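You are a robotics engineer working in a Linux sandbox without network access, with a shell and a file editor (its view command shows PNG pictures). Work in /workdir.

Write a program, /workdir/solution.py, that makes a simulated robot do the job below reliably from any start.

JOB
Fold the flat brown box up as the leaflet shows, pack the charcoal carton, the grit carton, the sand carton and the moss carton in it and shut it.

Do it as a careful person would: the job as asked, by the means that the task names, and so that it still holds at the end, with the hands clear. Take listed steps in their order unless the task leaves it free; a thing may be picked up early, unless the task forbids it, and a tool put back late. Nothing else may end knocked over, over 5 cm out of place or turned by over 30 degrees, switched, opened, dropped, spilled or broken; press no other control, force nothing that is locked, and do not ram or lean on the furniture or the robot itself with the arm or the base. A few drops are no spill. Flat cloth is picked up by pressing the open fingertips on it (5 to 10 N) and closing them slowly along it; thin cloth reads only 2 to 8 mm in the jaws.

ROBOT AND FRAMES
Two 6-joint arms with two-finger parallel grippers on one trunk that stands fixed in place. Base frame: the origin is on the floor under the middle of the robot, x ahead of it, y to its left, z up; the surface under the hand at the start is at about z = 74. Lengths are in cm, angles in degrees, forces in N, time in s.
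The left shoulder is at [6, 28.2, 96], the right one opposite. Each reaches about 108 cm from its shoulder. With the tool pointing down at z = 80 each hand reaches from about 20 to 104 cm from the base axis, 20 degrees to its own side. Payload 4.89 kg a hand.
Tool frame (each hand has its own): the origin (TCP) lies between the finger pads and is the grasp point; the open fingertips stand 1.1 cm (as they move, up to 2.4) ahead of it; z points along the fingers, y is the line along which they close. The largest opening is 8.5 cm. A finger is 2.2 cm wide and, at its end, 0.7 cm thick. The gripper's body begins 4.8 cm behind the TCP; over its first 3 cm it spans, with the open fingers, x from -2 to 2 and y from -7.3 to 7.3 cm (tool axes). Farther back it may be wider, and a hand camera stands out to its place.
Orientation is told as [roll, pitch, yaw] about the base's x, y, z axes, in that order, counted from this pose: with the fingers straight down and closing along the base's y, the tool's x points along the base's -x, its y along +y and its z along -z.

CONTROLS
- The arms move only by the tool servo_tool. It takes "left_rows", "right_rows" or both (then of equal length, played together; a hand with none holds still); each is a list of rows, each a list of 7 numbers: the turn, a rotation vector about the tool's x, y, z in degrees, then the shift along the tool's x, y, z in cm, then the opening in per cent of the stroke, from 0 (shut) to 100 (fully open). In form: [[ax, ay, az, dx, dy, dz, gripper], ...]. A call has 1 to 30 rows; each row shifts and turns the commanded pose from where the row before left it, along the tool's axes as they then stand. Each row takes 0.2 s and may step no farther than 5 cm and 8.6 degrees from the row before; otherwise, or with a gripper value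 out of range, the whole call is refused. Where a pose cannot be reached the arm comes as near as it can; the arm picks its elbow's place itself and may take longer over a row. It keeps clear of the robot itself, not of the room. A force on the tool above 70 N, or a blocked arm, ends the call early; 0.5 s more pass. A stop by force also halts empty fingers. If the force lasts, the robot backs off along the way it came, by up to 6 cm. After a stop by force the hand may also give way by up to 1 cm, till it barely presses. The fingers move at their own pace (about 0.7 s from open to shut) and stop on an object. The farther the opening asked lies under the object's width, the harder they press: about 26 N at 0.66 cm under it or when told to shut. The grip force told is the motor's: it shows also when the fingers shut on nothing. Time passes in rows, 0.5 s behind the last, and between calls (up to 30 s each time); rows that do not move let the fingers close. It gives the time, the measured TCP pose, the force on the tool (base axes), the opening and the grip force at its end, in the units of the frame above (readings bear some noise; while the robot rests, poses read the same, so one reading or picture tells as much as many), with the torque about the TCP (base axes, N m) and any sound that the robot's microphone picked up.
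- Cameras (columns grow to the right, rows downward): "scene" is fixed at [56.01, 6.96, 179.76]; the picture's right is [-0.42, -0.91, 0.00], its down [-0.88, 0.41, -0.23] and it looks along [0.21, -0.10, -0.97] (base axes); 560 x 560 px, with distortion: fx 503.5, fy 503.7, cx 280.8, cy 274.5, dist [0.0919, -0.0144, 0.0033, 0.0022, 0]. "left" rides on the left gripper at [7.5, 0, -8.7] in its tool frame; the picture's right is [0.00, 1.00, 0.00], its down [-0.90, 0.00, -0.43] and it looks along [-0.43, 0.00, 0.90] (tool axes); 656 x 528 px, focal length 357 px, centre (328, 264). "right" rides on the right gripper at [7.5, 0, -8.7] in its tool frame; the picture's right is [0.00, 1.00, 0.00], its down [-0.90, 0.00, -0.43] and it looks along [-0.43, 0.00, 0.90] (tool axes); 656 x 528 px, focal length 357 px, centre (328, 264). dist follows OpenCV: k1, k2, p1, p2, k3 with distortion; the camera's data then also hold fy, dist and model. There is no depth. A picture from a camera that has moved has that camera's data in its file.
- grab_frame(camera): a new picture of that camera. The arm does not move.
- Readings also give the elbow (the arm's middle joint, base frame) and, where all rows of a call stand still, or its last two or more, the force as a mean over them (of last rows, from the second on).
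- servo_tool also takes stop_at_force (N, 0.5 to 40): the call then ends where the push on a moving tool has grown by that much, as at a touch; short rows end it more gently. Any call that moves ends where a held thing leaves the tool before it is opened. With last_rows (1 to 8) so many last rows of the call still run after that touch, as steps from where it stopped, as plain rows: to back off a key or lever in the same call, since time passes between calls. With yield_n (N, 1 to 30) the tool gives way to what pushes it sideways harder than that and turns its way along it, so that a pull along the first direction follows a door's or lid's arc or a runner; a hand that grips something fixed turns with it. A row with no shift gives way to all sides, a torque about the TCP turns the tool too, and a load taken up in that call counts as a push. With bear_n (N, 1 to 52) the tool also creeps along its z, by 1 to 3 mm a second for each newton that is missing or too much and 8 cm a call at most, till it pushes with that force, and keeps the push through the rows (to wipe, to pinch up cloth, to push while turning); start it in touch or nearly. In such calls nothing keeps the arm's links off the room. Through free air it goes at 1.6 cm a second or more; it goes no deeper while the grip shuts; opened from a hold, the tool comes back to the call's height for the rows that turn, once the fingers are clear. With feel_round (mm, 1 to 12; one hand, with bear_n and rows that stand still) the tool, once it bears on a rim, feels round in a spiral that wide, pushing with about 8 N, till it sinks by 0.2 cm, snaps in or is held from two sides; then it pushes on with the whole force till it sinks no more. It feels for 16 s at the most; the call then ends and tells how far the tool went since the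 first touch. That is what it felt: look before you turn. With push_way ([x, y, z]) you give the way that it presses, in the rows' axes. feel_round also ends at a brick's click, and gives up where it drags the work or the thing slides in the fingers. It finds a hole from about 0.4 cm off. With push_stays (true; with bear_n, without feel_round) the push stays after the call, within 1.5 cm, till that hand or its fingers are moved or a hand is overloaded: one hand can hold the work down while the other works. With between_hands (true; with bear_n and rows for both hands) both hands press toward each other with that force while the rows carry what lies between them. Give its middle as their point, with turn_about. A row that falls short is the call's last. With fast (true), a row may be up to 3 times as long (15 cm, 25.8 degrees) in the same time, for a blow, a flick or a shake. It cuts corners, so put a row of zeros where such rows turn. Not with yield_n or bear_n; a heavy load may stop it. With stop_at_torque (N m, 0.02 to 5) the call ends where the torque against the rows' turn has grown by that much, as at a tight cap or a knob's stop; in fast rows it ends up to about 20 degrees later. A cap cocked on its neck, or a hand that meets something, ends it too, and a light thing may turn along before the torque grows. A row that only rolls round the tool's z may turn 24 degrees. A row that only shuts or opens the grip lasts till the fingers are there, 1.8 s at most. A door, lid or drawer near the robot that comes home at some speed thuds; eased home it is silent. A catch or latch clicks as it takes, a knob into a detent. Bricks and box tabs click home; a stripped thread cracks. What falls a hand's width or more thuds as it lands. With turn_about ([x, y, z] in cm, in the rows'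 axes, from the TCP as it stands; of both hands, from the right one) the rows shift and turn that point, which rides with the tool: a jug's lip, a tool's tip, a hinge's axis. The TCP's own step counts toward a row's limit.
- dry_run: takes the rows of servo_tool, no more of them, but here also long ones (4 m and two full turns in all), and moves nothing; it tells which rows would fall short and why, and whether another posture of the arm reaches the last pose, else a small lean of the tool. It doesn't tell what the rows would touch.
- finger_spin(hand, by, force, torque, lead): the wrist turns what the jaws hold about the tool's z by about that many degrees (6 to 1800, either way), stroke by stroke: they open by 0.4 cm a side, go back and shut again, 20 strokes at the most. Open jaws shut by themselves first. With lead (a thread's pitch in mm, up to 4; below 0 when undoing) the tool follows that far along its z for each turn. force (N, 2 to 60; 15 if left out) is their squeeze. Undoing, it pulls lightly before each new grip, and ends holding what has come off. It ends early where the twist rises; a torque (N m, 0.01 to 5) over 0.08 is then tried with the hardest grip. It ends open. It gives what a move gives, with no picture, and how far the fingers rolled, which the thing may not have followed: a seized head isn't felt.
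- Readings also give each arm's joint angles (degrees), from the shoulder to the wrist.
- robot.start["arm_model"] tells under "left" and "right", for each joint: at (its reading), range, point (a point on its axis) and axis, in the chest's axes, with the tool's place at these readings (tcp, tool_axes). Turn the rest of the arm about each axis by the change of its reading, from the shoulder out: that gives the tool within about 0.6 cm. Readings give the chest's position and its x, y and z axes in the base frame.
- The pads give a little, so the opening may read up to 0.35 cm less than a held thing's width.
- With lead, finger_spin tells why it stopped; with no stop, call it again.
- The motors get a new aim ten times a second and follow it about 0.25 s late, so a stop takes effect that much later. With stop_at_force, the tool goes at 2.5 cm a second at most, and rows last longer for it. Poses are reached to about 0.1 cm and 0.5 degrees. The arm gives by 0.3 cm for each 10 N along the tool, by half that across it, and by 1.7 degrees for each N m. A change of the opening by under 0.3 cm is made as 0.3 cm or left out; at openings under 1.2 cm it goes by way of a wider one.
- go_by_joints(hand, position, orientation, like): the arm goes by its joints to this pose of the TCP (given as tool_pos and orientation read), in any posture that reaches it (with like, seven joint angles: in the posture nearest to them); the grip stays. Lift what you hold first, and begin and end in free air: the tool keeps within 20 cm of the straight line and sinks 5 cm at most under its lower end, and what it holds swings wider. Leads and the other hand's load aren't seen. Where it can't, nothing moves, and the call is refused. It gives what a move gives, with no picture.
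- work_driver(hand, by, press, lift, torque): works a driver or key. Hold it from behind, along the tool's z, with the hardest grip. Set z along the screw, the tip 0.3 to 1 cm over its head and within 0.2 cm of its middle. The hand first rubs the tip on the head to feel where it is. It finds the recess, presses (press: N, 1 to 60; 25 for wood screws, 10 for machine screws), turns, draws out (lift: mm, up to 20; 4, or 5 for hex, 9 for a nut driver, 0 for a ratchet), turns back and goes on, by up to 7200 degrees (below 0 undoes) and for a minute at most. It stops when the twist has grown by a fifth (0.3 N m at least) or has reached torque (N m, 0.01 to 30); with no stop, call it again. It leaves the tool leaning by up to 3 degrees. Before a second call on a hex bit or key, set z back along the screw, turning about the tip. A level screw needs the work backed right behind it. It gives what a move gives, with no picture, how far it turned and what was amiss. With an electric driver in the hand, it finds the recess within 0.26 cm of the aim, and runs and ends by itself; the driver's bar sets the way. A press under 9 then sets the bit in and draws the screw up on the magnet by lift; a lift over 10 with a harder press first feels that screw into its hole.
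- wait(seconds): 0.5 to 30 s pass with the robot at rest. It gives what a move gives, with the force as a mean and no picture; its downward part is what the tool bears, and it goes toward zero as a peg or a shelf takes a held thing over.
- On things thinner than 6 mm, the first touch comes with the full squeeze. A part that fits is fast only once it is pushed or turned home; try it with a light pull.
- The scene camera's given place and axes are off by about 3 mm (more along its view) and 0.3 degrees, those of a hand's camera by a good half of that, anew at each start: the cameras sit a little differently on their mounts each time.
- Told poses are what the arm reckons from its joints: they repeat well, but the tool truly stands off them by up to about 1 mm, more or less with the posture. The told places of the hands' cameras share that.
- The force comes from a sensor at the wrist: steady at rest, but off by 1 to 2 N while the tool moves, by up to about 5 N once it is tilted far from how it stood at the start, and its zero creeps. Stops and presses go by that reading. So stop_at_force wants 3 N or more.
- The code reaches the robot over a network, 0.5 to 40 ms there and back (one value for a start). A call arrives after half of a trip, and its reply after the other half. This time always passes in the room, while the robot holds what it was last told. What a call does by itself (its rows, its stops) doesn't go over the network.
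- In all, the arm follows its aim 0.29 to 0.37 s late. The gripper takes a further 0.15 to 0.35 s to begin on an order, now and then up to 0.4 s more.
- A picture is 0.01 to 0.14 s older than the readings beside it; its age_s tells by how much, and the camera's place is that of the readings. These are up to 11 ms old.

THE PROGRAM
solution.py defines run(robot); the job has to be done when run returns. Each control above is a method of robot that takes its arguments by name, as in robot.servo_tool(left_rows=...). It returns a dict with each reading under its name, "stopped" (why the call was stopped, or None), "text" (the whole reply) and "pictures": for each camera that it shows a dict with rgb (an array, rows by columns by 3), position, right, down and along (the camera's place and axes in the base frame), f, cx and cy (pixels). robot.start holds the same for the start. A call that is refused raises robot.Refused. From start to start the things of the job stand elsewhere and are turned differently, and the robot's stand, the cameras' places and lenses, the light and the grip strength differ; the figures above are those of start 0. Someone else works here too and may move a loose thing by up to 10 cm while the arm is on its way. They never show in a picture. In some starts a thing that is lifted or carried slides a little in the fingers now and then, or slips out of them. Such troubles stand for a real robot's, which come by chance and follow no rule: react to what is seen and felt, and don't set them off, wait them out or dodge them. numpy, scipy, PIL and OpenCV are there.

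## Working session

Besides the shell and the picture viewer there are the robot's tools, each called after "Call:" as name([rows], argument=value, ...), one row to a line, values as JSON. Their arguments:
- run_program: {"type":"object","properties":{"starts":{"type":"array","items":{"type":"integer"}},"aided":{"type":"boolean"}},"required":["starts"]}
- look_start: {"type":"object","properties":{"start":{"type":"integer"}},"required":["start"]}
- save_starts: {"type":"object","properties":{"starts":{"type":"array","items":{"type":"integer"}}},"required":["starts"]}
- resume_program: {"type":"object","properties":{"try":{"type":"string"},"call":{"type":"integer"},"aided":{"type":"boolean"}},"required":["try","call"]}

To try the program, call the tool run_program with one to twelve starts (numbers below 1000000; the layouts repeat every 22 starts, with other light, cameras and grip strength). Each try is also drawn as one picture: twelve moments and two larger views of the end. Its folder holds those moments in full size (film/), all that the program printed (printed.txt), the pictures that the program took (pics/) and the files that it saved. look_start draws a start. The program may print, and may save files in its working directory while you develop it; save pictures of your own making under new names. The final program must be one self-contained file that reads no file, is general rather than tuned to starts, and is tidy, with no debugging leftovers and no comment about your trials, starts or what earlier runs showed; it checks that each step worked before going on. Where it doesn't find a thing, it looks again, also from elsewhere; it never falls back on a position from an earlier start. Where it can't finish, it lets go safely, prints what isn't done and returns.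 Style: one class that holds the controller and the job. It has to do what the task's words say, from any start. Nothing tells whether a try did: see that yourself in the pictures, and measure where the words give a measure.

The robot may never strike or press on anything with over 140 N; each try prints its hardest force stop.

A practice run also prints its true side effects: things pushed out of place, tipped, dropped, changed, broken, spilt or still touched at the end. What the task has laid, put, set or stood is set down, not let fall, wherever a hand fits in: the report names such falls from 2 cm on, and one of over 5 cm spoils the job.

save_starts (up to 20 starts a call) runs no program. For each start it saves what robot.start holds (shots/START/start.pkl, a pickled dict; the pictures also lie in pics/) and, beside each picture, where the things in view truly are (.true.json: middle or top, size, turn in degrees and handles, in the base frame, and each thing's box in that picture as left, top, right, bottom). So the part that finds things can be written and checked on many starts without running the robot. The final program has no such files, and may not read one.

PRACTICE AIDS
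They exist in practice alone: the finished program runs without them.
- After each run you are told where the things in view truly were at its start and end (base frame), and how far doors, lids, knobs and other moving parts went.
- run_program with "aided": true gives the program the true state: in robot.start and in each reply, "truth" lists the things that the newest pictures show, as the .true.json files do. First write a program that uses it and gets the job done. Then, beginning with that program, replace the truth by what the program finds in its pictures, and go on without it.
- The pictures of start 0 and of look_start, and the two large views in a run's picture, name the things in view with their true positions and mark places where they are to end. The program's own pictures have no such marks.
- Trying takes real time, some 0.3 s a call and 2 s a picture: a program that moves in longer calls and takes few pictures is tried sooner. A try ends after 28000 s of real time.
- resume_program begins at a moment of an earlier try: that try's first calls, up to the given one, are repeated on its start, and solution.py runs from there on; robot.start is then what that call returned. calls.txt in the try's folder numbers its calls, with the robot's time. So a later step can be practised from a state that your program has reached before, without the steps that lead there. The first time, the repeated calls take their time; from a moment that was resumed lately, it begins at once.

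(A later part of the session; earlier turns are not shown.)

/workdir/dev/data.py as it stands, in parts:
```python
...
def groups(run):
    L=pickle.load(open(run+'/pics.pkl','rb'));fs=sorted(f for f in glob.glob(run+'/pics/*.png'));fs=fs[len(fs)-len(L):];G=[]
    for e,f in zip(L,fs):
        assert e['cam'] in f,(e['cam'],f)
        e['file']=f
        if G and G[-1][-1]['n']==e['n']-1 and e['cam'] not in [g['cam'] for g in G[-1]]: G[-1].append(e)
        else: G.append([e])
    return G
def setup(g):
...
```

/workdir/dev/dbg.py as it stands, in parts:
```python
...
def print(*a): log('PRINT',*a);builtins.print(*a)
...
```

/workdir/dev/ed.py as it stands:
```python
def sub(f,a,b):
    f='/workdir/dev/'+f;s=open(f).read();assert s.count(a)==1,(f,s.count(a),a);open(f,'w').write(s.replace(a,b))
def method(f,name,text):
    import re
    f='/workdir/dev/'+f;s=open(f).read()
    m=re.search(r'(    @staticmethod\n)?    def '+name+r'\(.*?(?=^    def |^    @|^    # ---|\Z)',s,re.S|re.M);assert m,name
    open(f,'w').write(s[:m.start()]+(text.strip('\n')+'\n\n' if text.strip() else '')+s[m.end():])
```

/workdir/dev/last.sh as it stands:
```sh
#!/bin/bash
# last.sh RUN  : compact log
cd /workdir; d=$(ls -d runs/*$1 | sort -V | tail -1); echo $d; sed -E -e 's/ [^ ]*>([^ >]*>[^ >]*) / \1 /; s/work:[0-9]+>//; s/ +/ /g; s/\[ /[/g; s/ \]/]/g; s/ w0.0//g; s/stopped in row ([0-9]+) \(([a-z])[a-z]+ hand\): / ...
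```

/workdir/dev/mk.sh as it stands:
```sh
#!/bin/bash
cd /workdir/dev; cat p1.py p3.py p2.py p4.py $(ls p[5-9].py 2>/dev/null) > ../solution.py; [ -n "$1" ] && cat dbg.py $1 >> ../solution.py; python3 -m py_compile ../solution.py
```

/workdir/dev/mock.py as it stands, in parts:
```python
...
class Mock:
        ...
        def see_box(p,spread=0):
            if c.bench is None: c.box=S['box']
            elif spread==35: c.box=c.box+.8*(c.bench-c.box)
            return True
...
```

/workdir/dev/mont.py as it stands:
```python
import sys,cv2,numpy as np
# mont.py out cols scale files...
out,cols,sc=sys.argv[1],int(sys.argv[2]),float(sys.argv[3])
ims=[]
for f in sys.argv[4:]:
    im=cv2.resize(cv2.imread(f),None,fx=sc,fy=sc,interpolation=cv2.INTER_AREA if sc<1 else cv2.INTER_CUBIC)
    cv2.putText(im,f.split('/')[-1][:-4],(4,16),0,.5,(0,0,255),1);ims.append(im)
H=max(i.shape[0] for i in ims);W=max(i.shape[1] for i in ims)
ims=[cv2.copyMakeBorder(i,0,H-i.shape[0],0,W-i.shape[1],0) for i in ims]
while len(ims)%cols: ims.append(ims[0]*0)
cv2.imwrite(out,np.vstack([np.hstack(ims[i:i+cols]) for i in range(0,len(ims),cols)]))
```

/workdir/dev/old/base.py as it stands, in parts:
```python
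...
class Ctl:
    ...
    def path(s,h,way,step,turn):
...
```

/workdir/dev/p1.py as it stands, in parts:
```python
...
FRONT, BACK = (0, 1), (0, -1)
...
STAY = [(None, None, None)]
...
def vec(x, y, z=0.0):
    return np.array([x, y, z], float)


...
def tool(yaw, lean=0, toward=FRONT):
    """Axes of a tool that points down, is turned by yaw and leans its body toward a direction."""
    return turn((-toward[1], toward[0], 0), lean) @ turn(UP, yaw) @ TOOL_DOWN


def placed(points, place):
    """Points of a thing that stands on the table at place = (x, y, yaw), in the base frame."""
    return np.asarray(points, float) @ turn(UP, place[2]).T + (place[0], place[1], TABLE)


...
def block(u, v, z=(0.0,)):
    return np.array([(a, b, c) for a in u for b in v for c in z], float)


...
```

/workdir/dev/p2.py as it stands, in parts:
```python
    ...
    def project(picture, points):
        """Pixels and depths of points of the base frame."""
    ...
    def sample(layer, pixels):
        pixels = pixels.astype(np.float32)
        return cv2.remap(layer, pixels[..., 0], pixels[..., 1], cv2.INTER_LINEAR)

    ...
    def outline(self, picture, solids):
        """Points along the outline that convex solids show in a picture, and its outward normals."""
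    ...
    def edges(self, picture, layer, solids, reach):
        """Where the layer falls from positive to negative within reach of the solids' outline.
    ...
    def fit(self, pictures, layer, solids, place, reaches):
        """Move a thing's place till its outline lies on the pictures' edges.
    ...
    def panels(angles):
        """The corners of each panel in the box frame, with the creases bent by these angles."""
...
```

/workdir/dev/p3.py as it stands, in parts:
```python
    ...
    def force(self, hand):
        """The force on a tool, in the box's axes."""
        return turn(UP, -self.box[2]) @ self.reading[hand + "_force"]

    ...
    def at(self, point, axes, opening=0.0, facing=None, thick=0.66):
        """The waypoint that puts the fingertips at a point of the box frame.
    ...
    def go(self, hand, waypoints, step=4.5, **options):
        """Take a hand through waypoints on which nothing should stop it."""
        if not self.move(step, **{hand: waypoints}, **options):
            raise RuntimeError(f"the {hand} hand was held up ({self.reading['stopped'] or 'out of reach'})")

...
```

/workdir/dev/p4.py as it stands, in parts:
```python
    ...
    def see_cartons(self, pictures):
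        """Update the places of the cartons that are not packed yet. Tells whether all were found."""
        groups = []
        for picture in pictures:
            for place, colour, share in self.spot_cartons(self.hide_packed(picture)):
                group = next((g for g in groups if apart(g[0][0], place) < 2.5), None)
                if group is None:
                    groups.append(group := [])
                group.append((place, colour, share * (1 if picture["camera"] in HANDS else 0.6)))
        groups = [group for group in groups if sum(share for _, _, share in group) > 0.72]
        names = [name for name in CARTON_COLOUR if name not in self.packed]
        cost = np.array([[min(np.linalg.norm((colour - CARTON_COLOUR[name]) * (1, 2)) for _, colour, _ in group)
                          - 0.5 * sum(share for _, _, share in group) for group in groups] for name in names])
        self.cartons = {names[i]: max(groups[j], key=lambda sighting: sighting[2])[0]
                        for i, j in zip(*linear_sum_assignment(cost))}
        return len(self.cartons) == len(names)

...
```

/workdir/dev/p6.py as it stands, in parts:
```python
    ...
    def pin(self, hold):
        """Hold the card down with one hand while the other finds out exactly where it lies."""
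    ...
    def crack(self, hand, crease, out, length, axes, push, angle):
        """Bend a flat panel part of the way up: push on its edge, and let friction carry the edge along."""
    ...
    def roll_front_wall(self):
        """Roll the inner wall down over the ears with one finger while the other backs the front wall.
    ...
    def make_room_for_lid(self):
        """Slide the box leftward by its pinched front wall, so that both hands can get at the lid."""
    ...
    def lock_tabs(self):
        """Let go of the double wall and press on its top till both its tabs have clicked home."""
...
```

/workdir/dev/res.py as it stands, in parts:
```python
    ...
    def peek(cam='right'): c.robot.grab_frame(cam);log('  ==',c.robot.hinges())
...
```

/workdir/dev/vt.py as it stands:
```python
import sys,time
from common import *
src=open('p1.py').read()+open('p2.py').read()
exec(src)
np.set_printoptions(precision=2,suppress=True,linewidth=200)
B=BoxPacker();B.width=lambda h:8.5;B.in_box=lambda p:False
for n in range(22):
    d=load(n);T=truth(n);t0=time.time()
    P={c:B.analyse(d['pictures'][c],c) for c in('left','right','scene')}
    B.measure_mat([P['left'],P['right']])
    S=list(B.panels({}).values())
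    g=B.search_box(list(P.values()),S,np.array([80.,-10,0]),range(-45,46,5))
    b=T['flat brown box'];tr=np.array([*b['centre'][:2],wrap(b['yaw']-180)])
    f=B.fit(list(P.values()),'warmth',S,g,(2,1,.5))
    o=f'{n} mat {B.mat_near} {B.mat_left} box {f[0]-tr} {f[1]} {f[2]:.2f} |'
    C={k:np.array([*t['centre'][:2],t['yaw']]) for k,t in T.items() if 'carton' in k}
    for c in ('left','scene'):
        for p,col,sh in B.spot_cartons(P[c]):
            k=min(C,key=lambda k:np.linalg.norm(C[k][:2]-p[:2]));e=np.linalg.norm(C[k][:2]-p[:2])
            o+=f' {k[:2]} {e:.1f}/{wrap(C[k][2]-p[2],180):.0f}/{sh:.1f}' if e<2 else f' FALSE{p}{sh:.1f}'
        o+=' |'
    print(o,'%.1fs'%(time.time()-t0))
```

Call:
resume_program(try="038_start4", call=64, aided=true)

```text
start 4: the program ran to its end; ended at 161 s after 13 calls; force stops 0; side effects: kit box is still touched; picture: runs/041_start4/film.png
truly, at the start (base frame, cm): flat brown box middle [82.4, -21.9, 74.2], turned -160.0 degrees; charcoal carton middle [79.7, 8.8, 75.0], turned -121.0 degrees; flat brown box inside top [82.5, -22.0, 74.3], turned -160.0 degrees; grit carton middle [90.8, 4.3, 75.0], turned -106.0 degrees; sand carton middle [90.4, 20.4, 75.0], turned -145.0 degrees; moss carton middle [99.8, 6.5, 75.0], turned 72.0 degrees; finial middle [73.2, 28.4, 75.4], turned -90.0 degrees; finial middle [73.2, 33.0, 75.4], turned -90.0 degrees; finial middle [77.8, 28.4, 75.4], turned -90.0 degrees; finial middle [77.8, 33.0, 75.4], turned -90.0 degrees; corner post middle [86.8, 31.5, 81.9], turned -90.0 degrees; corner post middle [91.4, 31.5, 81.9], turned -90.0 degrees; flat brown box right front ear middle [68.0, -15.1, 74.2], turned to 0.0 degrees (shut 90.0, open 0.0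); flat brown box right side middle [71.8, -25.7, 74.2], turned to -0.0 degrees (shut 90.0, open 0.0); top frame middle [77.2, 47.2, 74.5], turned -90.0 degrees; corner post middle [96.0, 31.5, 81.9], turned -90.0 degrees
truly, at the end (base frame, cm): flat brown box middle [74.4, -19.4, 74.1], turned -180.0 degrees; charcoal carton middle [84.3, 6.5, 75.0], turned -121.0 degrees; flat brown box inside top [74.4, -19.5, 74.3], turned -180.0 degrees; grit carton middle [90.8, 4.3, 75.0], turned -106.0 degrees; sand carton middle [90.4, 20.4, 75.0], turned -145.0 degrees; moss carton middle [99.8, 6.5, 75.0], turned 72.0 degrees; flat brown box front wall middle [74.3, -8.0, 74.2], turned to 0.3 degrees (shut 90.0, open 0.0); flat brown box right front ear middle [68.3, -11.0, 77.1], turned to 88.1 degrees (shut 90.0, open 0.0); flat brown box right back ear middle [68.4, -27.8, 77.1], turned to 89.5 degrees (shut 90.0, open 0.0); flat brown box left back ear middle [80.5, -27.7, 77.2], turned to 89.8 degrees (shut 90.0, open 0.0); flat brown box back wall middle [74.4, -30.7, 74.1], turned to 0.3 degrees (shut 90.0, open 0.0); flat brown box wall top middle [74.3, -5.1, 74.2], turned to 3.9 degrees (shut 90.0, open 0.0); flat brown box left front ear middle [80.4, -11.0, 77.2], turned to 89.7 degrees (shut 90.0, open 0.0); flat brown box inner wall middle [74.3, -2.3, 75.3], turned to 19.1 degrees (shut 90.0, open 0.0); flat brown box right side middle [65.5, -19.4, 76.8], turned to 84.5 degrees (shut 90.0, open 0.0); flat brown box left side middle [83.4, -19.3, 76.8], turned to 82.4 degrees (shut 90.0, open 0.0)
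truly, parts that move: flat brown box right front ear turns from 90 (shut) to 0 (open) degrees: 0 at the start, 0 to 88.1 on the way, 88.1 at the end; flat brown box right side turns from 90 (shut) to 0 (open) degrees: -0 at the start, -0 to 84.5 on the way, 84.5 at the end; flat brown box right back ear turns from 90 (shut) to 0 (open) degrees: 89.6 at the start, 89.5 to 89.6 on the way, 89.5 at the end; flat brown box left back ear turns from 90 (shut) to 0 (open) degrees: 89.8 at the start, 89.8 to 89.8 on the way, 89.8 at the end; flat brown box back wall turns from 90 (shut) to 0 (open) degrees: 0.2 at the start, 0.2 to 0.3 on the way, 0.3 at the end; flat brown box left side turns from 90 (shut) to 0 (open) degrees: 82.4 at the start, 82.4 to 82.4 on the way, 82.4 at the end; flat brown box left front ear turns from 90 (shut) to 0 (open) degrees: 89.7 at the start, 89.7 to 89.7 on the way, 89.7 at the end; flat brown box front wall turns from 90 (shut) to 0 (open) degrees: 0.1 at the start, -0.1 to 0.3 on the way, 0.3 at the end
CRASH c.raise_front_wall()
    ~~~~~~~~~~~~~~~~~~^^
  File "solution.py", line 882, in raise_front_wall
    raise RuntimeError("the front wall did not come up")
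RuntimeError: the front wall did not come up
```

```bash
cd /workdir/dev; cat > cl.sh <<'E'
#!/bin/bash
cd /workdir/dev; ./last.sh $1 | sed -E 's/ (LBE|RBE|LFE|RFE|LS|RS)=-?[0-9]+//g; s/[a-z_]+:[0-9]+>//; s/== true \[.*\] -?[0-9]+//; s/ t=[0-9]+//; s/ pin\[[^]]*\]//' | tr '\n' '|'; echo
E
chmod +x cl.sh; ./cl.sh start4
```

```text
runs/041_start4|1 crack:809 l [0.01 21.15 -0.09] F[-0.1 1.5 3.2] | |3 crack:812 l [0.02 20.13 -0.08] F[0.3 5.5 2.7] | |5 crack:812 l [0.04 19.97 -0.08] F[0.8 15. 3.6] | |7 crack:812 l [0.08 19.91 -0.08] F[-0. 17.4 4.4] | |9 crack:819 l [0.07 16.97 4.73] F[1.2 6.6 4.5] |  IW=47 WT=18|11 raise_front_wall:880 l [-0.04 11.23 8.42] F[0.6 0.7 -0.6] |12 raise_front_wall:880 l [-0.04 9.33 3.95] F[-0. -0.2 -0.8] |  IW=19 WT=4|Traceback (most recent call last):| File "solution.py", line 1114, in run| c.raise_front_wall()| ~~~~~~~~~~~~~~~~~~^^| File "solution.py", line 882, in raise_front_wall| raise RuntimeError("the front wall did not come up")|RuntimeError: the front wall did not come up||PRINT CRASH c.raise_front_wall()| ~~~~~~~~~~~~~~~~~~^^| File "solution.py", line 882, in raise_front_wall| raise RuntimeError("the front wall did not come up")|RuntimeError: the front wall did not come up||
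```

```bash
cd /workdir/dev; python3 res.py 038_start4 64 <<'E'
c.crack("left", vec(0, 13.95), vec(*FRONT), 5.75, tool(0), 17, 62)
c.go('left',[c.at((0, v, z), tool(0), facing=FRONT) for v,z in ((21,3.5),(21,0.3),(21,0.3))],step=1);peek()
for v,z in ((19.4,.3),(19,.3),(18.6,1),(18.2,2),(17.6,3.2),(16.9,4.4),(15.9,5.6),(14.6,6.9),(13,8),(11.2,8.7)):
    c.go('left',[c.at((0, v, z), tool(0), facing=FRONT)],step=1);peek()
E
```

```text
038_start4 [ 74.29 -19.01   0.65] {'near side': 90, 'far side': 90, 'near back ear': 90, 'far back ear': 90, 'near front ear': 90, 'far front ear': 90} floor from the back
```

Call:
resume_program(try="038_start4", call=64, aided=true)

```text
start 4: the program ran to its end; ended at 163 s after 27 calls; force stops 0; side effects: kit box is still touched; kit box inner is still touched; picture: runs/042_start4/film.png
truly, at the start (base frame, cm): flat brown box middle [82.4, -21.9, 74.2], turned -160.0 degrees; charcoal carton middle [79.7, 8.8, 75.0], turned -121.0 degrees; flat brown box inside top [82.5, -22.0, 74.3], turned -160.0 degrees; grit carton middle [90.8, 4.3, 75.0], turned -106.0 degrees; sand carton middle [90.4, 20.4, 75.0], turned -145.0 degrees; moss carton middle [99.8, 6.5, 75.0], turned 72.0 degrees; finial middle [73.2, 28.4, 75.4], turned -90.0 degrees; finial middle [73.2, 33.0, 75.4], turned -90.0 degrees; finial middle [77.8, 28.4, 75.4], turned -90.0 degrees; finial middle [77.8, 33.0, 75.4], turned -90.0 degrees; corner post middle [86.8, 31.5, 81.9], turned -90.0 degrees; corner post middle [91.4, 31.5, 81.9], turned -90.0 degrees; flat brown box right front ear middle [68.0, -15.1, 74.2], turned to 0.0 degrees (shut 90.0, open 0.0); flat brown box right side middle [71.8, -25.7, 74.2], turned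 to -0.0 degrees (shut 90.0, open 0.0); top frame middle [77.2, 47.2, 74.5], turned -90.0 degrees; corner post middle [96.0, 31.5, 81.9], turned -90.0 degrees
truly, at the end (base frame, cm): flat brown box middle [74.4, -19.4, 74.1], turned -180.0 degrees; charcoal carton middle [84.3, 6.5, 75.0], turned -121.0 degrees; flat brown box inside top [74.4, -19.6, 74.3], turned -180.0 degrees; grit carton middle [90.8, 4.3, 75.0], turned -106.0 degrees; sand carton middle [90.4, 20.4, 75.0], turned -145.0 degrees; moss carton middle [99.8, 6.5, 75.0], turned 72.0 degrees; flat brown box inner wall middle [74.4, -7.9, 81.5], turned to 36.9 degrees (shut 90.0, open 0.0); flat brown box wall top middle [74.4, -7.4, 78.7], turned to 14.7 degrees (shut 90.0, open 0.0); flat brown box right back ear middle [68.5, -27.8, 77.1], turned to 89.5 degrees (shut 90.0, open 0.0); flat brown box left back ear middle [80.5, -27.7, 77.2], turned to 89.8 degrees (shut 90.0, open 0.0); flat brown box back wall middle [74.4, -30.7, 74.1], turned to 0.2 degrees (shut 90.0, open 0.0); flat brown box front wall middle [74.4, -9.1, 76.3], turned to 52.7 degrees (shut 90.0, open 0.0); flat brown box right side middle [65.5, -19.4, 76.8], turned to 84.5 degrees (shut 90.0, open 0.0); flat brown box left side middle [83.4, -19.4, 76.8], turned to 82.4 degrees (shut 90.0, open 0.0); flat brown box right front ear middle [68.4, -11.0, 77.1], turned to 88.1 degrees (shut 90.0, open 0.0); flat brown box left front ear middle [80.5, -11.0, 77.2], turned to 89.7 degrees (shut 90.0, open 0.0)
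truly, parts that move: flat brown box right front ear turns from 90 (shut) to 0 (open) degrees: 0 at the start, 0 to 88.1 on the way, 88.1 at the end; flat brown box right side turns from 90 (shut) to 0 (open) degrees: -0 at the start, -0 to 84.5 on the way, 84.5 at the end; flat brown box right back ear turns from 90 (shut) to 0 (open) degrees: 89.6 at the start, 89.5 to 89.6 on the way, 89.5 at the end; flat brown box left back ear turns from 90 (shut) to 0 (open) degrees: 89.8 at the start, 89.8 to 89.8 on the way, 89.8 at the end; flat brown box back wall turns from 90 (shut) to 0 (open) degrees: 0.2 at the start, 0.2 to 0.2 on the way, 0.2 at the end; flat brown box left side turns from 90 (shut) to 0 (open) degrees: 82.4 at the start, 82.4 to 82.4 on the way, 82.4 at the end; flat brown box left front ear turns from 90 (shut) to 0 (open) degrees: 89.7 at the start, 89.7 to 89.7 on the way, 89.7 at the end; flat brown box front wall turns from 90 (shut) to 0 (open) degrees: 0.1 at the start, -0.1 to 52.7 on the way, 52.7 at the end
```

```bash
cd /workdir/dev; ./cl.sh start4; d=$(ls -d ../runs/* | tail -1); python3 mont.py a.png 3 0.6 $(ls $d/pics/*right.png | sed -n '1p;3p;5p;7p;9p;11p')
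```

```text
runs/042_start4|1 crack:809 l [0.01 21.15 -0.09] F[-0.1 1.5 3.2] |2 crack:812 l [0. 20.12 -0.08] F[-0.1 5.8 2.7] |3 crack:812 l [0.04 19.97 -0.08] F[0.4 15.5 4.2] |4 crack:812 l [0.05 19.92 -0.08] F[-0.4 16.6 4.1] |5 crack:819 l [0.06 17.01 4.72] F[0.9 6. 4.4] |6 l [-0.03 21.71 0.27] F[-0.1 0.2 -0.4] |  IW=19 WT=4|8 l [-0.01 20.31 0.32] F[-1.2 6.3 1.5] |  IW=19 WT=4|10 l [0.04 20.2 0.52] F[-2.9 14.7 4.9] |  IW=21 WT=4|12 l [0.06 19.79 1.23] F[-1. 13.6 6.3] |  IW=29 WT=6|14 l [0.06 19.11 2.12] F[1.2 6.8 2.8] |  IW=36 WT=11|16 l [0.05 18.37 3.18] F[1.1 3.6 0.1] |  FW=5 IW=38 WT=14|18 l [0.03 17.65 4.36] F[2. 3.2 -0.3] |  FW=12 IW=38 WT=15|20 l [-0.03 16.63 5.57] F[0.8 2.8 -0.1] |  FW=19 IW=39 WT=16|22 l [-0.01 15.36 6.87] F[0.6 1.7 -1.4] |  FW=29 IW=39 WT=16|24 l [-0.05 13.68 8.02] F[-0.4 2.6 -0.3] |  FW=41 IW=38 WT=15|26 l [0.01 11.95 8.68] F[1.2 2.4 -0.3] |  FW=53 IW=37 WT=15|
```

View /workdir/dev/a.png

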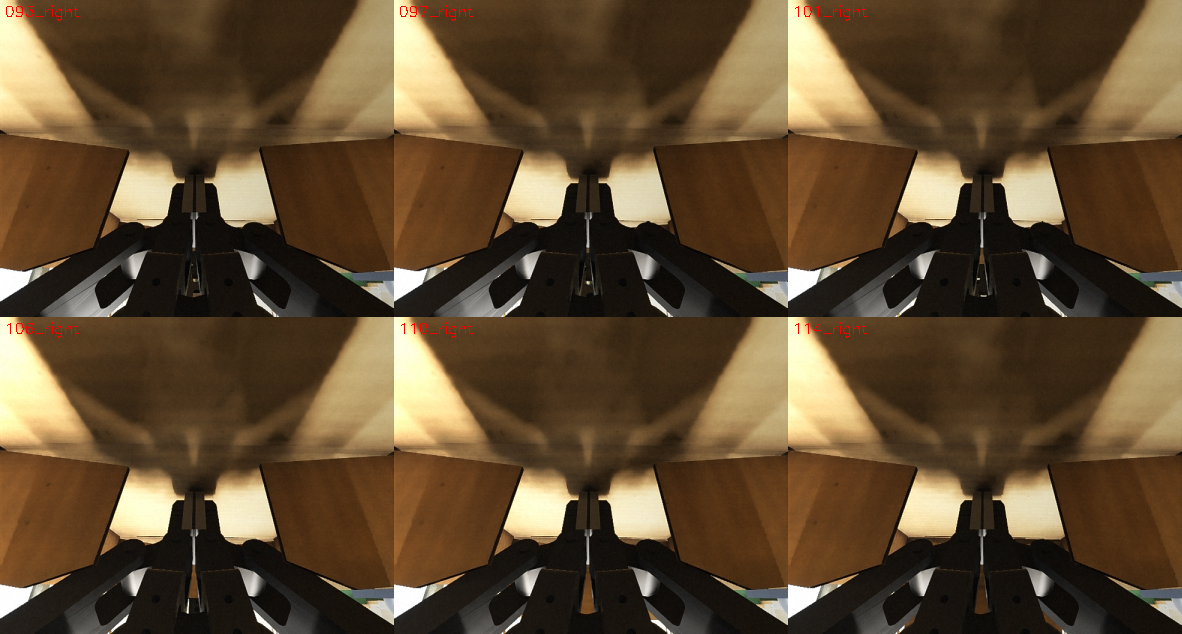

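```bash
cd /workdir/dev; python3 - <<'E'
from ed import *
method('p6.py','raise_front_wall','''
    def raise_front_wall(self):
        """Bend the front wall's free end off the table, lead the whole wall up by it, and back it from outside."""
        self.pin("floor from the back")
        for push, angle in ((17, 62), (12, 52)):
            self.crack("left", vec(0, 13.95), vec(*FRONT), 5.75, tool(0), push, angle)
        track = (15.9, 5.4), (14.5, 6.6), (12.9, 7.6), (11, 8.2), (8.5, 8.3), (11, 7.5), (11, 4)
        way = [self.at((0, v, z), tool(0), facing=FRONT) for v, z in track]
        self.go("left", way + [self.at((0, 8.6, 4), tool(0, 18), facing=FRONT)] + STAY * 3, step=1)
        if self.force("left")[1] < 1.5:
            raise RuntimeError("the front wall did not come up")
        self.creases["front wall"] = 90
''')
E
python3 res.py 038_start4 64 <<'E'
mv=c.move
def move(*a,**k): r=mv(*a,**k);peek();return r
c.move=move
c.raise_front_wall()
c.roll_front_wall()
c.move=mv
c.make_room_for_lid();c.lock_tabs()
E
```

```text
038_start4 [ 74.29 -19.01   0.65] {'near side': 90, 'far side': 90, 'near back ear': 90, 'far back ear': 90, 'near front ear': 90, 'far front ear': 90} floor from the back
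```

Call:
resume_program(try="038_start4", call=64, aided=true)

```text
start 4: the program ran to its end; ended at 228 s after 75 calls; force stops 0; side effects: kit box back is still touched; picture: runs/043_start4/film.png
truly, at the start (base frame, cm): flat brown box middle [82.4, -21.9, 74.2], turned -160.0 degrees; charcoal carton middle [79.7, 8.8, 75.0], turned -121.0 degrees; flat brown box inside top [82.5, -22.0, 74.3], turned -160.0 degrees; grit carton middle [90.8, 4.3, 75.0], turned -106.0 degrees; sand carton middle [90.4, 20.4, 75.0], turned -145.0 degrees; moss carton middle [99.8, 6.5, 75.0], turned 72.0 degrees; finial middle [73.2, 28.4, 75.4], turned -90.0 degrees; finial middle [73.2, 33.0, 75.4], turned -90.0 degrees; finial middle [77.8, 28.4, 75.4], turned -90.0 degrees; finial middle [77.8, 33.0, 75.4], turned -90.0 degrees; corner post middle [86.8, 31.5, 81.9], turned -90.0 degrees; corner post middle [91.4, 31.5, 81.9], turned -90.0 degrees; flat brown box right front ear middle [68.0, -15.1, 74.2], turned to 0.0 degrees (shut 90.0, open 0.0); flat brown box right side middle [71.8, -25.7, 74.2], turned to -0.0 degrees (shut 90.0, open 0.0); top frame middle [77.2, 47.2, 74.5], turned -90.0 degrees; corner post middle [96.0, 31.5, 81.9], turned -90.0 degrees
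truly, at the end (base frame, cm): flat brown box middle [74.6, -8.9, 74.2], turned -180.0 degrees; charcoal carton middle [84.3, 6.5, 75.0], turned -121.0 degrees; flat brown box inside top [74.6, -9.1, 74.3], turned -180.0 degrees; grit carton middle [90.8, 4.3, 75.0], turned -106.0 degrees; sand carton middle [90.4, 20.4, 75.0], turned -145.0 degrees; moss carton middle [99.8, 6.5, 75.0], turned 72.0 degrees; flat brown box wall top middle [74.6, -0.6, 79.5], turned to 82.8 degrees (shut 90.0, open 0.0); flat brown box back wall middle [74.7, -20.2, 74.1], turned to -0.2 degrees (shut 90.0, open 0.0); flat brown box inner wall middle [74.6, -0.9, 76.9], turned to 96.4 degrees (shut 90.0, open 0.0); flat brown box front wall middle [74.6, -0.2, 76.8], turned to 89.5 degrees (shut 90.0, open 0.0); flat brown box left front ear middle [80.3, -0.6, 76.8], turned to 89.6 degrees (shut 90.0, open 0.0); flat brown box left back ear middle [80.4, -17.2, 76.8], turned to 89.7 degrees (shut 90.0, open 0.0); flat brown box lid middle [74.7, -31.0, 74.2], turned to 1.0 degrees (shut 90.0, open 0.0); flat brown box right back ear middle [68.9, -17.3, 76.8], turned to 89.5 degrees (shut 90.0, open 0.0); flat brown box right front ear middle [68.9, -0.6, 76.8], turned to 89.6 degrees (shut 90.0, open 0.0); flat brown box left side middle [83.3, -8.9, 76.8], turned to 89.9 degrees (shut 90.0, open 0.0)
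truly, parts that move: flat brown box right front ear turns from 90 (shut) to 0 (open) degrees: 0 at the start, 0 to 94.1 on the way, 89.6 at the end; flat brown box right side turns from 90 (shut) to 0 (open) degrees: -0 at the start, -0 to 90 on the way, 89.9 at the end; flat brown box right back ear turns from 90 (shut) to 0 (open) degrees: 89.6 at the start, 89.5 to 89.6 on the way, 89.5 at the end; flat brown box left back ear turns from 90 (shut) to 0 (open) degrees: 89.8 at the start, 89.7 to 89.8 on the way, 89.7 at the end; flat brown box back wall turns from 90 (shut) to 0 (open) degrees: 0.2 at the start, -0.2 to 0.4 on the way, -0.2 at the end; flat brown box left side turns from 90 (shut) to 0 (open) degrees: 82.4 at the start, 82.4 to 90 on the way, 89.9 at the end; flat brown box left front ear turns from 90 (shut) to 0 (open) degrees: 89.7 at the start, 89.6 to 94.1 on the way, 89.6 at the end; flat brown box front wall turns from 90 (shut) to 0 (open) degrees: 0.1 at the start, -0.1 to 90.6 on the way, 89.5 at the end
```

```bash
cd /workdir/dev; ./cl.sh start4
```

```text
runs/043_start4|1 crack:809 l [0.01 21.15 -0.09] F[-0.1 1.5 3.2] | |3 crack:812 l [0.02 20.13 -0.08] F[0.3 5.5 2.7] | |5 crack:812 l [0.04 19.97 -0.08] F[0.8 15. 3.6] | |7 crack:812 l [0.08 19.91 -0.08] F[-0. 17.4 4.4] | |9 crack:819 l [0.08 16.98 4.74] F[0.5 6.5 3.7] |  IW=46 WT=19|11 crack:809 l [0.02 21.14 -0.08] F[0.8 0.9 2.9] |  IW=18 WT=4|13 crack:812 l [0.03 20.33 -0.09] F[-1.2 8.9 3.6] |  IW=18 WT=4|15 crack:812 l [0.03 20.32 -0.08] F[-0.5 12. 3.3] |  IW=18 WT=4|17 crack:819 l [-0. 17.92 4.15] F[-1.3 2.7 -0.3] |  FW=11 IW=36 WT=14|19 raise_front_wall:881 l [-0.01 9.36 3.97] F[0. 2.5 -1.6] |  FW=89 IW=20 WT=6|21 roll_front_wall:906 l [0. 7.69 5.14] F[-1.3 -1.6 6.1] w2.96 |  FW=89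 IW=44 WT=51|23 roll_front_wall:909 l [0.02 7.6 4.34] F[-0.4 -0.4 5.8] w2.92 |  FW=91 IW=46 WT=75|25 roll_front_wall:909 l [0.01 7.29 2.74] F[1.7 -0.7 2.5] w3.36 |  IW=45 WT=97|27 roll_front_wall:909 l [-0.04 7.35 0.98] F[0.8 -2.3 3.7] w2.8 |  FW=89 IW=62 WT=97|29 roll_front_wall:912 l [-0.05 8.05 1.06] F[-1.2 5.8 7.8] w0.92 |  IW=109 WT=72|31 roll_front_wall:912 l [-0.04 8.06 1.05] F[-1.9 0.5 5.8] w0.92 |  IW=108 WT=72|33 roll_front_wall:912 l [-0.04 8.06 1.04] F[0.9 -4.2 7.6] w0.92 |  IW=108 WT=72|35 roll_front_wall:906 l [0.01 7.73 4.71] F[-0.1 -0.6 -0.8] w3.0 |  IW=103 WT=76|37 roll_front_wall:909 l [-0.02 7.7 4.01] F[0.2 0.5 -0.9] w3.0 |  IW=102 WT=76|39 roll_front_wall:909 l [-0.03 7.33 2.48] F[0.6 0.7 -0.3] w3.32 |  IW=102 WT=77|41 roll_front_wall:909 l [0.04 7.51 0.77] F[0.2 0.5 -0.4] w2.8 |  IW=102 WT=77|43 roll_front_wall:912 l [0.01 8.03 0.68] F[-0.5 3.7 2.6] w0.92 |  IW=103 WT=78|45 roll_front_wall:912 l [0.01 8.04 0.68] F[0.7 0.6 0.7] w0.92 |  IW=103 WT=78|47 roll_front_wall:912 l [-0. 8.05 0.68] F[1.5 -5.7 -0.9] w0.92 |  IW=103 WT=78|49 roll_front_wall:906 l [-0.01 7.79 4.68] F[0.3 -0.3 -0.7] w3.0 |  IW=101 WT=78|51 roll_front_wall:909 l [0.03 7.75 3.96] F[0.2 -0. -1.1] w3.0 |  IW=101 WT=78|53 roll_front_wall:909 l [0.03 7.35 2.46] F[-0.1 0.1 -0.1] w3.32 |  IW=101 WT=78|55 roll_front_wall:909 l [-0.03 7.48 0.76] F[0.4 -0.3 -0.6] w2.8 |  IW=101 WT=78|57 roll_front_wall:912 l [0.01 8.03 0.66] F[-0.1 3.5 -0.8] w0.92 |  IW=102 WT=78|59 roll_front_wall:912 l [0.02 8.04 0.66] F[-1.4 -1. 1.9] w0.92 |  IW=102 WT=79|61 roll_front_wall:912 l [-0. 8.06 0.66] F[1.6 -6.4 1.] w0.92 |  IW=102 WT=79|63 make_room_for_lid:925 l [-0. 8.06 0.66] F[-1.4 -3.6 1.6] w0.92 |64 release:244 r [-0.13 -3.38 7.1] F[-0.1 0. 0.6] |65 make_room_for_lid:927 r [0.03 -16.05 23.92] F[-0.1 0. 0.1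] |66 make_room_for_lid:929 l [0.07 8.1 0.67] F[-1.7 -0.7 5.] w0.92 | BOX True [75.54 -8.8 -2.22] true [74.6, -8.9, 74.2] 0 IW=102 WT=79|69 press:231 r [0.03 -13. 2.56] F[0.3 -0.3 0.4] |70 press:232 r [0.06 -13. 1.11] F[0.5 -0.1 0.7] |71 press:233 r [0.06 -13.01 0.74] F[-10.9 0.2 35.1] |72 lock_tabs:936 l [-1.43 8.2 0.68] F[0.5 -0.1 -0.7] w2.2 |73 lock_tabs:937 l [-0.05 8.46 6.62] F[0.4 0. -1.] |74 lock_tabs:941 l [0.01 8.05 5.53] F[-3. 0.2 14.5] heard: click, click|75 lock_tabs:942 l [0. 8.14 6.38] F[0.1 0.5 -1.3] |
```

```bash
cd /workdir/dev; cat data.py; cat > show.py <<'E'
from data import *
def show(B,P,solids,place,out='a.png',layer='warmth',reach=1.0,scale=1):
    ims=[]
    for p in P:
        im=np.ascontiguousarray(np.asarray(p['rgb'])[...,::-1]).copy()
        S=[placed(s,place) for s in solids]
        pts,n=B.outline(p,S)
        if len(pts):
            for q in B.project(p,pts)[0]: cv2.circle(im,tuple(int(round(x)) for x in q),1,(0,0,255),-1)
            e,n,o,_=B.edges(p,layer,S,reach)
            for q in B.project(p,e)[0]+n*o[:,None]: cv2.circle(im,tuple(int(round(x)) for x in q),1,(0,255,0),-1)
        ims.append(cv2.resize(im,None,fx=528/im.shape[0]*scale,fy=528/im.shape[0]*scale))
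    cv2.imwrite(out,np.hstack(ims))
E
```

```text
import glob,os,sys,time
from common import *
exec(''.join(open(f'/workdir/dev/{f}').read() for f in ['p1.py','p3.py','p2.py','p4.py']+sorted(os.path.basename(g) for g in glob.glob('/workdir/dev/p[5-9].py'))))
np.set_printoptions(precision=2,suppress=True,linewidth=200)
def groups(run):
    L=pickle.load(open(run+'/pics.pkl','rb'));fs=sorted(f for f in glob.glob(run+'/pics/*.png'));fs=fs[len(fs)-len(L):];G=[]
    for e,f in zip(L,fs):
        assert e['cam'] in f,(e['cam'],f)
        e['file']=f
        if G and G[-1][-1]['n']==e['n']-1 and e['cam'] not in [g['cam'] for g in G[-1]]: G[-1].append(e)
        else: G.append([e])
    return G
def setup(g):
    B=BoxPacker.__new__(BoxPacker);e=g[-1]
    B.width=lambda h:e['width'][h];B.box=e['box'].copy();B.creases=e['creases'];B.packed=e['packed'];B.mat_near,B.mat_left=e['mat'];B.cartons={}
    P=[B.analyse(loadpic(x['file']),x['cam']) for x in g];B.pressing=e.get('pressing');B.clicks=e.get('clicks')
    if 'mount' in e: P=[B.remount(p,e['mount'][p['camera']]) for p in P]
    if B.mat_near is None: B.measure_mat(P[:2])
    T=e['T'];b=T.get('flat brown box')
    return B,P,(np.array([*b['centre'][:2],wrap(b['yaw']-180)]) if b else None),{k[:-7]:np.array([*t['centre'][:2],t['yaw']]) for k,t in T.items() if 'carton' in k}
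```

```bash
cd /workdir/dev; cat > t.py <<'E'
from show import *
g=[g for g in groups('../runs/043_start4') if 'make_room' in g[-1]['where']][-1]
B,P,t,_=setup(g)
S=[s for s in B.panels(B.creases).values() if s[:,2].max()<1]
print(B.box,t)
for st in (B.box,t): print(B.fit(P,'warmth',S,st,(2,1,.5)))
print(B.see_box(P),B.box)
show(B,P,S,t)
E
python3 t.py
```

```text
[74.45 -8.68  0.  ] [74.6 -8.9  0. ]
(array([75.54, -8.8 , -2.22]), 135, 0.3375)
(array([75.55, -8.79, -2.24]), 134, 0.335)
True [75.54 -8.8  -2.22]
```

View /workdir/dev/a.png

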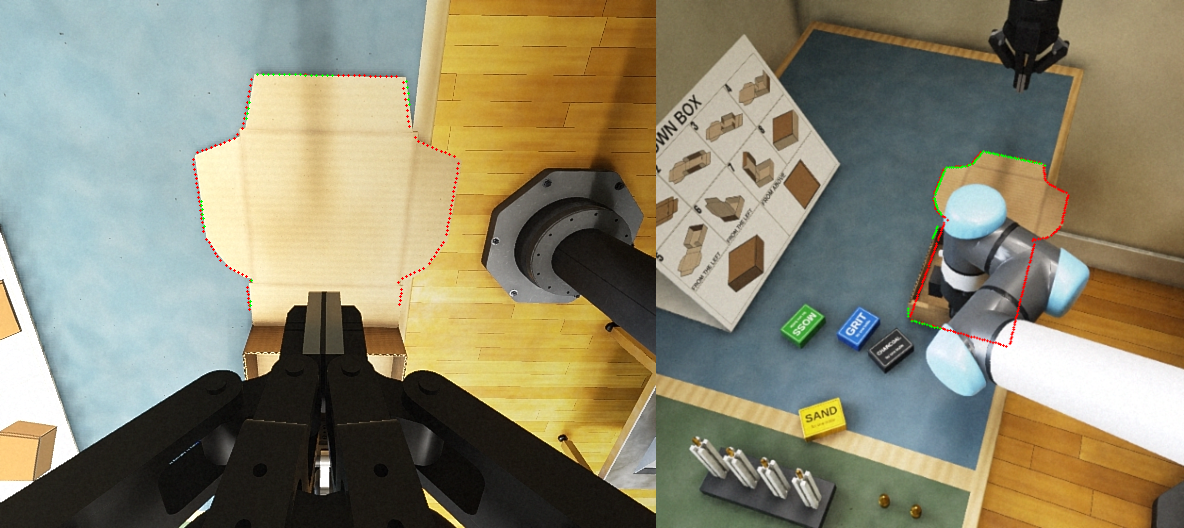

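```bash
cd /workdir/dev; cat >> t.py <<'E'
p=P[0]
for r in (200,100):
    c0={200:190,100:240}[r]
    print(np.asarray(p['rgb'])[r,c0:c0+20:2].tolist());print(p['colour'][r,c0:c0+20:2,0],p['warmth'][r,c0:c0+20:2])
print(p['colour'][200,100],p['colour'][200,260],p['colour'][40,280])
E
python3 t.py | tail -7
```

```text
(array([75.55, -8.79, -2.24]), 134, 0.335)
True [75.54 -8.8  -2.22]
[[170, 194, 199], [169, 194, 198], [169, 192, 197], [162, 188, 193], [159, 185, 190], [158, 172, 162], [255, 250, 210], [255, 246, 201], [253, 245, 198], [255, 246, 201]]
[ 0.15  0.15  0.16  0.17  0.16  0.01 -0.18 -0.24 -0.24 -0.24] [-0.58 -0.58 -0.59 -0.62 -0.61 -0.22  0.26  0.4   0.4   0.4 ]
[[168, 193, 196], [162, 184, 191], [162, 186, 191], [154, 176, 182], [145, 164, 163], [255, 250, 220], [249, 236, 192], [250, 237, 192], [250, 237, 192], [252, 237, 188]]
[ 0.15  0.16  0.16  0.16  0.09 -0.14 -0.25 -0.26 -0.26 -0.29] [-0.58 -0.6  -0.6  -0.6  -0.42  0.16  0.42  0.45  0.46  0.52]
[0.17 0.06] [-0.31  0.09] [0.16 0.06]
```

```bash
cd /workdir/dev; cat common.py; ls ../shots | wc -l; cat > t.py <<'E'
from data import *
import collections
R=collections.defaultdict(list)
for run in sorted(glob.glob('../runs/03[0-8]*')):
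    if not os.path.exists(run+'/pics.pkl'): continue
    for g in groups(run):
        if 'peek' in g[-1]['where']: continue
        try: B,P,t,C=setup(g)
        except Exception as e: continue
        if t is None or B.creases.get('back wall'): continue
        for p in P:
            def at(pts):
                px,d=B.project(p,placed(pts,t));ok=(B.sample(p['clear'],px[None])[0]>.9)&(d>3)
                return B.sample(p['colour'],px[None])[0][ok],B.sample(p['smooth'],px[None])[0][ok].max(-1) if ok.any() else []
            c,cb=at(np.vstack([block((6,7),np.arange(-30,-9)),block((0,3),(-33,-32))]));m,mb=at(block((15,16,17),np.arange(-34,-9)))
            if len(c)>20 and len(m)>20: R[(run.split('start')[1],p['camera'])].append([*np.median(m,0),np.median(mb),*np.median(c,0),np.median(cb)])
for k,v in sorted(R.items()):
    v=np.array(v);v=v[(v[:,0]>0.02)&(v[:,3]<-.1)];print(k,len(v),'mat',np.percentile(v[:,0],(2,50,98)),'card',np.percentile(v[:,3],(2,50,98)),'br',np.percentile(v[:,2],(2,98)).round())
E
python3 t.py
```

```text
import json,pickle,numpy as np,cv2
def load(s): return pickle.load(open(f'/workdir/shots/{s}/start.pkl','rb'))
def truth(s):
    T={}
    for c in ['scene','left','right']:
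        for t in json.load(open(f'/workdir/shots/{s}/pics/000_{c}.true.json'))['things']:
            T[t['name']]=t
    return T
def project(p,P):
    P=np.asarray(P,float)-np.asarray(p['position'])
    x=P@np.asarray(p['right']);y=P@np.asarray(p['down']);z=P@np.asarray(p['along'])
    x=x/z;y=y/z
    if p.get('dist') is not None:
        k1,k2,p1,p2,k3=p['dist'];r=x*x+y*y;k=1+k1*r+k2*r*r+k3*r**3
        x,y=x*k+2*p1*x*y+p2*(r+2*x*x),y*k+p1*(r+2*y*y)+2*p2*x*y
    return np.stack([p['cx']+p['f']*x,p['cy']+p.get('fy',p['f'])*y],-1)
def Rz(a):
    a=np.radians(a);return np.array([[np.cos(a),-np.sin(a),0],[np.sin(a),np.cos(a),0],[0,0,1]])
def rect(p,c,yaw,ur,vr,z,res=0.04):
    # picture: columns = -v , rows = -u (as seen by the robot from above)
    v=np.arange(vr[1],vr[0],-res);u=np.arange(ur[1],ur[0],-res)
    V,U=np.meshgrid(v,u)
    P=np.stack([U,V,0*U],-1)@Rz(yaw).T+[c[0],c[1],z]
    q=project(p,P).astype(np.float32)
    return cv2.remap(p['rgb'],q[...,0],q[...,1],cv2.INTER_CUBIC)
def loadpic(path):
    p=json.load(open(path.replace('.png','.json')));p['rgb']=cv2.imread(path)[:,:,::-1].copy()
    for k in ['position','right','down','along']: p[k]=np.array(p[k])
    return p
22
('11', 'left') 4 mat [0.2  0.21 0.24] card [-0.52 -0.47 -0.45] br [108. 121.]
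('11', 'right') 5 mat [0.24 0.25 0.26] card [-0.52 -0.47 -0.46] br [124. 140.]
('11', 'scene') 6 mat [0.27 0.32 0.34] card [-0.51 -0.44 -0.22] br [101. 134.]
('15', 'left') 1 mat [0.33 0.33 0.33] card [-0.6 -0.6 -0.6] br [89. 89.]
('15', 'right') 6 mat [0.31 0.32 0.33] card [-0.62 -0.59 -0.57] br [81. 91.]
('15', 'scene') 6 mat [0.08 0.33 0.34] card [-0.59 -0.57 -0.51] br [ 30. 239.]
('17', 'left') 3 mat [0.37 0.37 0.38] card [-0.55 -0.55 -0.53] br [ 99. 106.]
('17', 'right') 8 mat [0.3  0.31 0.31] card [-0.6  -0.57 -0.55] br [ 96. 110.]
('17', 'scene') 7 mat [0.4  0.41 0.42] card [-0.52 -0.51 -0.5 ] br [ 95. 108.]
('19', 'left') 41 mat [0.25 0.26 0.29] card [-0.54 -0.46 -0.42] br [113. 151.]
('19', 'right') 68 mat [0.28 0.29 0.31] card [-0.56 -0.42 -0.34] br [113. 136.]
('19', 'scene') 58 mat [0.15 0.17 0.19] card [-0.68 -0.51 -0.16] br [108. 144.]
('2', 'left') 34 mat [0.3  0.32 0.34] card [-0.66 -0.57 -0.54] br [ 73. 104.]
('2', 'right') 70 mat [0.15 0.17 0.19] card [-0.78 -0.71 -0.66] br [ 83. 115.]
('2', 'scene') 33 mat [0.26 0.35 0.37] card [-0.65 -0.58 -0.52] br [ 67. 184.]
('20', 'left') 21 mat [0.25 0.27 0.3 ] card [-0.69 -0.64 -0.56] br [ 95. 124.]
('20', 'right') 39 mat [0.21 0.23 0.26] card [-0.7  -0.64 -0.53] br [ 83. 125.]
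('20', 'scene') 15 mat [0.21 0.26 0.33] card [-0.66 -0.61 -0.56] br [ 77. 202.]
('3', 'left') 1 mat [0.22 0.22 0.22] card [-0.65 -0.65 -0.65] br [95. 95.]
('3', 'right') 6 mat [0.2  0.21 0.22] card [-0.67 -0.63 -0.61] br [79. 93.]
('3', 'scene') 2 mat [0.23 0.23 0.24] card [-0.72 -0.72 -0.71] br [67. 68.]
('4', 'left') 29 mat [0.24 0.25 0.27] card [-0.62 -0.58 -0.54] br [ 95. 117.]
('4', 'right') 45 mat [0.21 0.22 0.25] card [-0.61 -0.58 -0.55] br [ 97. 140.]
('4', 'scene') 17 mat [0.22 0.22 0.23] card [-0.61 -0.6  -0.58] br [103. 112.]
('6', 'left') 3 mat [0.23 0.25 0.28] card [-0.56 -0.53 -0.53] br [ 93. 103.]
('6', 'right') 2 mat [0.29 0.3  0.31] card [-0.52 -0.52 -0.52] br [114. 126.]
('6', 'scene') 2 mat [0.23 0.33 0.43] card [-0.63 -0.6  -0.57] br [ 97. 205.]
```

```bash
cd /workdir/dev; python3 - <<'E'
from ed import *
sub('p4.py','linear_sum_assignment(cost))}','linear_sum_assignment(cost.reshape(len(names), len(groups))))}')
sub('vt.py',"cv2.setNumThreads(1)\n","cv2.setNumThreads(1)\nif os.environ.get('OLD'): exec(open('../runs/'+os.environ['OLD']+'/solution.py').read().split('# ---------------- dev only')[0])\n")
sub('vt.py',"if kind=='survey' and ok:","if kind=='survey' and ok and len(B.packed)<4:")
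E
OLD=038_start4 python3 vt.py; echo; python3 vt.py
```

```text
inspect 033_start2/pics/104_left.png False [0.03 0.23 0.57] []
survey 033_start2/pics/224_scene.png True [-0.64 -0.36  4.27] [0.18 0.15 0.03 0.13]
survey 033_start2/pics/263_scene.png True [ 0.56  0.22 -0.34] [0.15 0.18 0.06 0.14]
survey 033_start2/pics/276_scene.png True [ 0.54  0.2  -0.33] [0.16 0.15 0.05 0.14]
survey 033_start2/pics/289_scene.png True [ 0.57  0.19 -0.33] [0.07 0.06 0.12]
survey 033_start2/pics/302_scene.png True [ 0.56  0.23 -0.32] [0.17 0.16]
survey 033_start2/pics/315_scene.png True [ 0.57  0.24 -0.3 ] [1.11 0.17]
survey 033_start2/pics/330_scene.png False [-0.12  0.15 -0.26] []
survey 033_start2/pics/347_scene.png True [ 0.54  0.21 -0.34] [0.12]
survey 033_start2/pics/360_scene.png True [  2.31 -20.29  -0.22] []
inspect 033_start20/pics/122_left.png False [-0.    0.03 -0.55] []
inspect 033_start4/pics/087_left.png False [0.01 0.16 0.32] []
inspect 034_start19/pics/111_left.png False [ 0.01  0.12 -0.38] []
inspect 034_start2/pics/113_left.png False [-0.    0.25 -0.19] []
inspect 034_start20/pics/109_left.png False [-0.06  0.03 -0.43] []
survey 035_start19/pics/122_scene.png True [ 0.1   0.02 -0.1 ] [99.    0.2   0.12  0.19]
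survey 035_start19/pics/130_scene.png True [ 0.11  0.01 -0.11] [99.    0.11  0.11  0.13]
survey 035_start19/pics/134_scene.png True [ 0.11 -0.02 -0.12] [ 0.2   0.19 99.    0.11]
survey 035_start19/pics/138_scene.png True [ 0.11  0.03 -0.11] [ 9.59  0.22  0.13 99.  ]
survey 035_start19/pics/146_scene.png True [ 0.1   0.04 -0.1 ] [99.    0.19  0.11  0.19]
inspect 035_start2/pics/100_left.png False [-0.03  0.22 -0.44] []
pin floor from the back 035_start2/pics/151_scene.png False [ 1.97  0.16 -3.28] []
survey 035_start20/pics/004_scene.png True [-0.05 -0.15 -0.05] [99.    0.42  0.23  0.38]
inspect 035_start20/pics/110_left.png False [-0.05  0.02 -0.41] []
inspect 035_start4/pics/085_left.png False [0.01 0.2  0.72] []
inspect 037_start19/pics/110_left.png False [ 0.04  0.12 -0.  ] []
survey 037_start19/pics/127_scene.png True [ 0.12  0.09 -0.1 ] [ 9.54  0.22  0.11 99.  ]
survey 037_start19/pics/163_scene.png True [ 0.16  0.05 -0.32] [ 9.55  0.22  0.1  99.  ]
inspect 037_start4/pics/085_left.png False [-0.05  0.23 -0.05] []
inspect 038_start2/pics/098_left.png False [-0.    0.19  0.55] []
inspect 038_start4/pics/081_left.png False [-0.01  0.19  0.65] []
survey 72 [0.48 0.37] [20.42  4.27]
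cartons 266 [0.28 0.  ] [9.59 0.  ]
pull_blank 35 [0.14 0.28] [0.26 0.61]
pin 11 [0.14 0.45] [0.26 0.76]
inspect 32 [0.14 0.31] [0.3  0.64]
make_room 5 [0.12 0.14] [0.22 0.31]
pin floor from the front 16 [0.13 0.26] [0.21 0.56]
pin floor from the back 22 [0.15 0.47] [0.27 1.56]

inspect 033_start2/pics/104_left.png False [0.03 0.23 0.57] []
survey 033_start2/pics/224_scene.png True [-0.64 -0.36  4.27] [0.18 0.15 0.03 0.13]
survey 033_start2/pics/263_scene.png True [ 0.56  0.22 -0.34] [0.15 0.18 0.06 0.14]
survey 033_start2/pics/276_scene.png True [ 0.54  0.2  -0.33] [0.16 0.15 0.05 0.14]
survey 033_start2/pics/289_scene.png True [ 0.57  0.19 -0.33] [0.07 0.06 0.12]
survey 033_start2/pics/302_scene.png True [ 0.56  0.23 -0.32] [0.17 0.16]
survey 033_start2/pics/315_scene.png True [ 0.57  0.24 -0.3 ] [1.11 0.17]
survey 033_start2/pics/330_scene.png False [-0.12  0.15 -0.26] []
survey 033_start2/pics/347_scene.png True [ 0.54  0.21 -0.34] [0.12]
survey 033_start2/pics/360_scene.png True [  2.31 -20.29  -0.22] []
inspect 033_start20/pics/122_left.png False [-0.    0.03 -0.55] []
inspect 033_start4/pics/087_left.png False [0.01 0.16 0.32] []
inspect 034_start19/pics/111_left.png False [ 0.01  0.12 -0.38] []
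inspect 034_start2/pics/113_left.png False [-0.    0.25 -0.19] []
inspect 034_start20/pics/109_left.png False [-0.06  0.03 -0.43] []
survey 035_start19/pics/122_scene.png True [ 0.1   0.02 -0.1 ] [99.    0.2   0.12  0.19]
survey 035_start19/pics/130_scene.png True [ 0.11  0.01 -0.11] [99.    0.11  0.11  0.13]
survey 035_start19/pics/134_scene.png True [ 0.11 -0.02 -0.12] [ 0.2   0.19 99.    0.11]
survey 035_start19/pics/138_scene.png True [ 0.11  0.03 -0.11] [ 9.59  0.22  0.13 99.  ]
survey 035_start19/pics/146_scene.png True [ 0.1   0.04 -0.1 ] [99.    0.19  0.11  0.19]
inspect 035_start2/pics/100_left.png False [-0.03  0.22 -0.44] []
pin floor from the back 035_start2/pics/151_scene.png False [ 1.97  0.16 -3.28] []
survey 035_start20/pics/004_scene.png True [-0.05 -0.15 -0.05] [99.    0.42  0.23  0.38]
inspect 035_start20/pics/110_left.png False [-0.05  0.02 -0.41] []
inspect 035_start4/pics/085_left.png False [0.01 0.2  0.72] []
inspect 037_start19/pics/110_left.png False [ 0.04  0.12 -0.  ] []
survey 037_start19/pics/127_scene.png True [ 0.12  0.09 -0.1 ] [ 9.54  0.22  0.11 99.  ]
survey 037_start19/pics/163_scene.png True [ 0.16  0.05 -0.32] [ 9.55  0.22  0.1  99.  ]
inspect 037_start4/pics/085_left.png False [-0.05  0.23 -0.05] []
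inspect 038_start2/pics/098_left.png False [-0.    0.19  0.55] []
inspect 038_start4/pics/081_left.png False [-0.01  0.19  0.65] []
survey 72 [0.48 0.37] [20.42  4.27]
cartons 266 [0.28 0.  ] [9.59 0.  ]
pull_blank 35 [0.14 0.28] [0.26 0.61]
pin 11 [0.14 0.45] [0.26 0.76]
inspect 32 [0.14 0.31] [0.3  0.64]
make_room 5 [0.12 0.14] [0.22 0.31]
pin floor from the front 16 [0.13 0.26] [0.21 0.56]
pin floor from the back 22 [0.15 0.47] [0.27 1.56]
```

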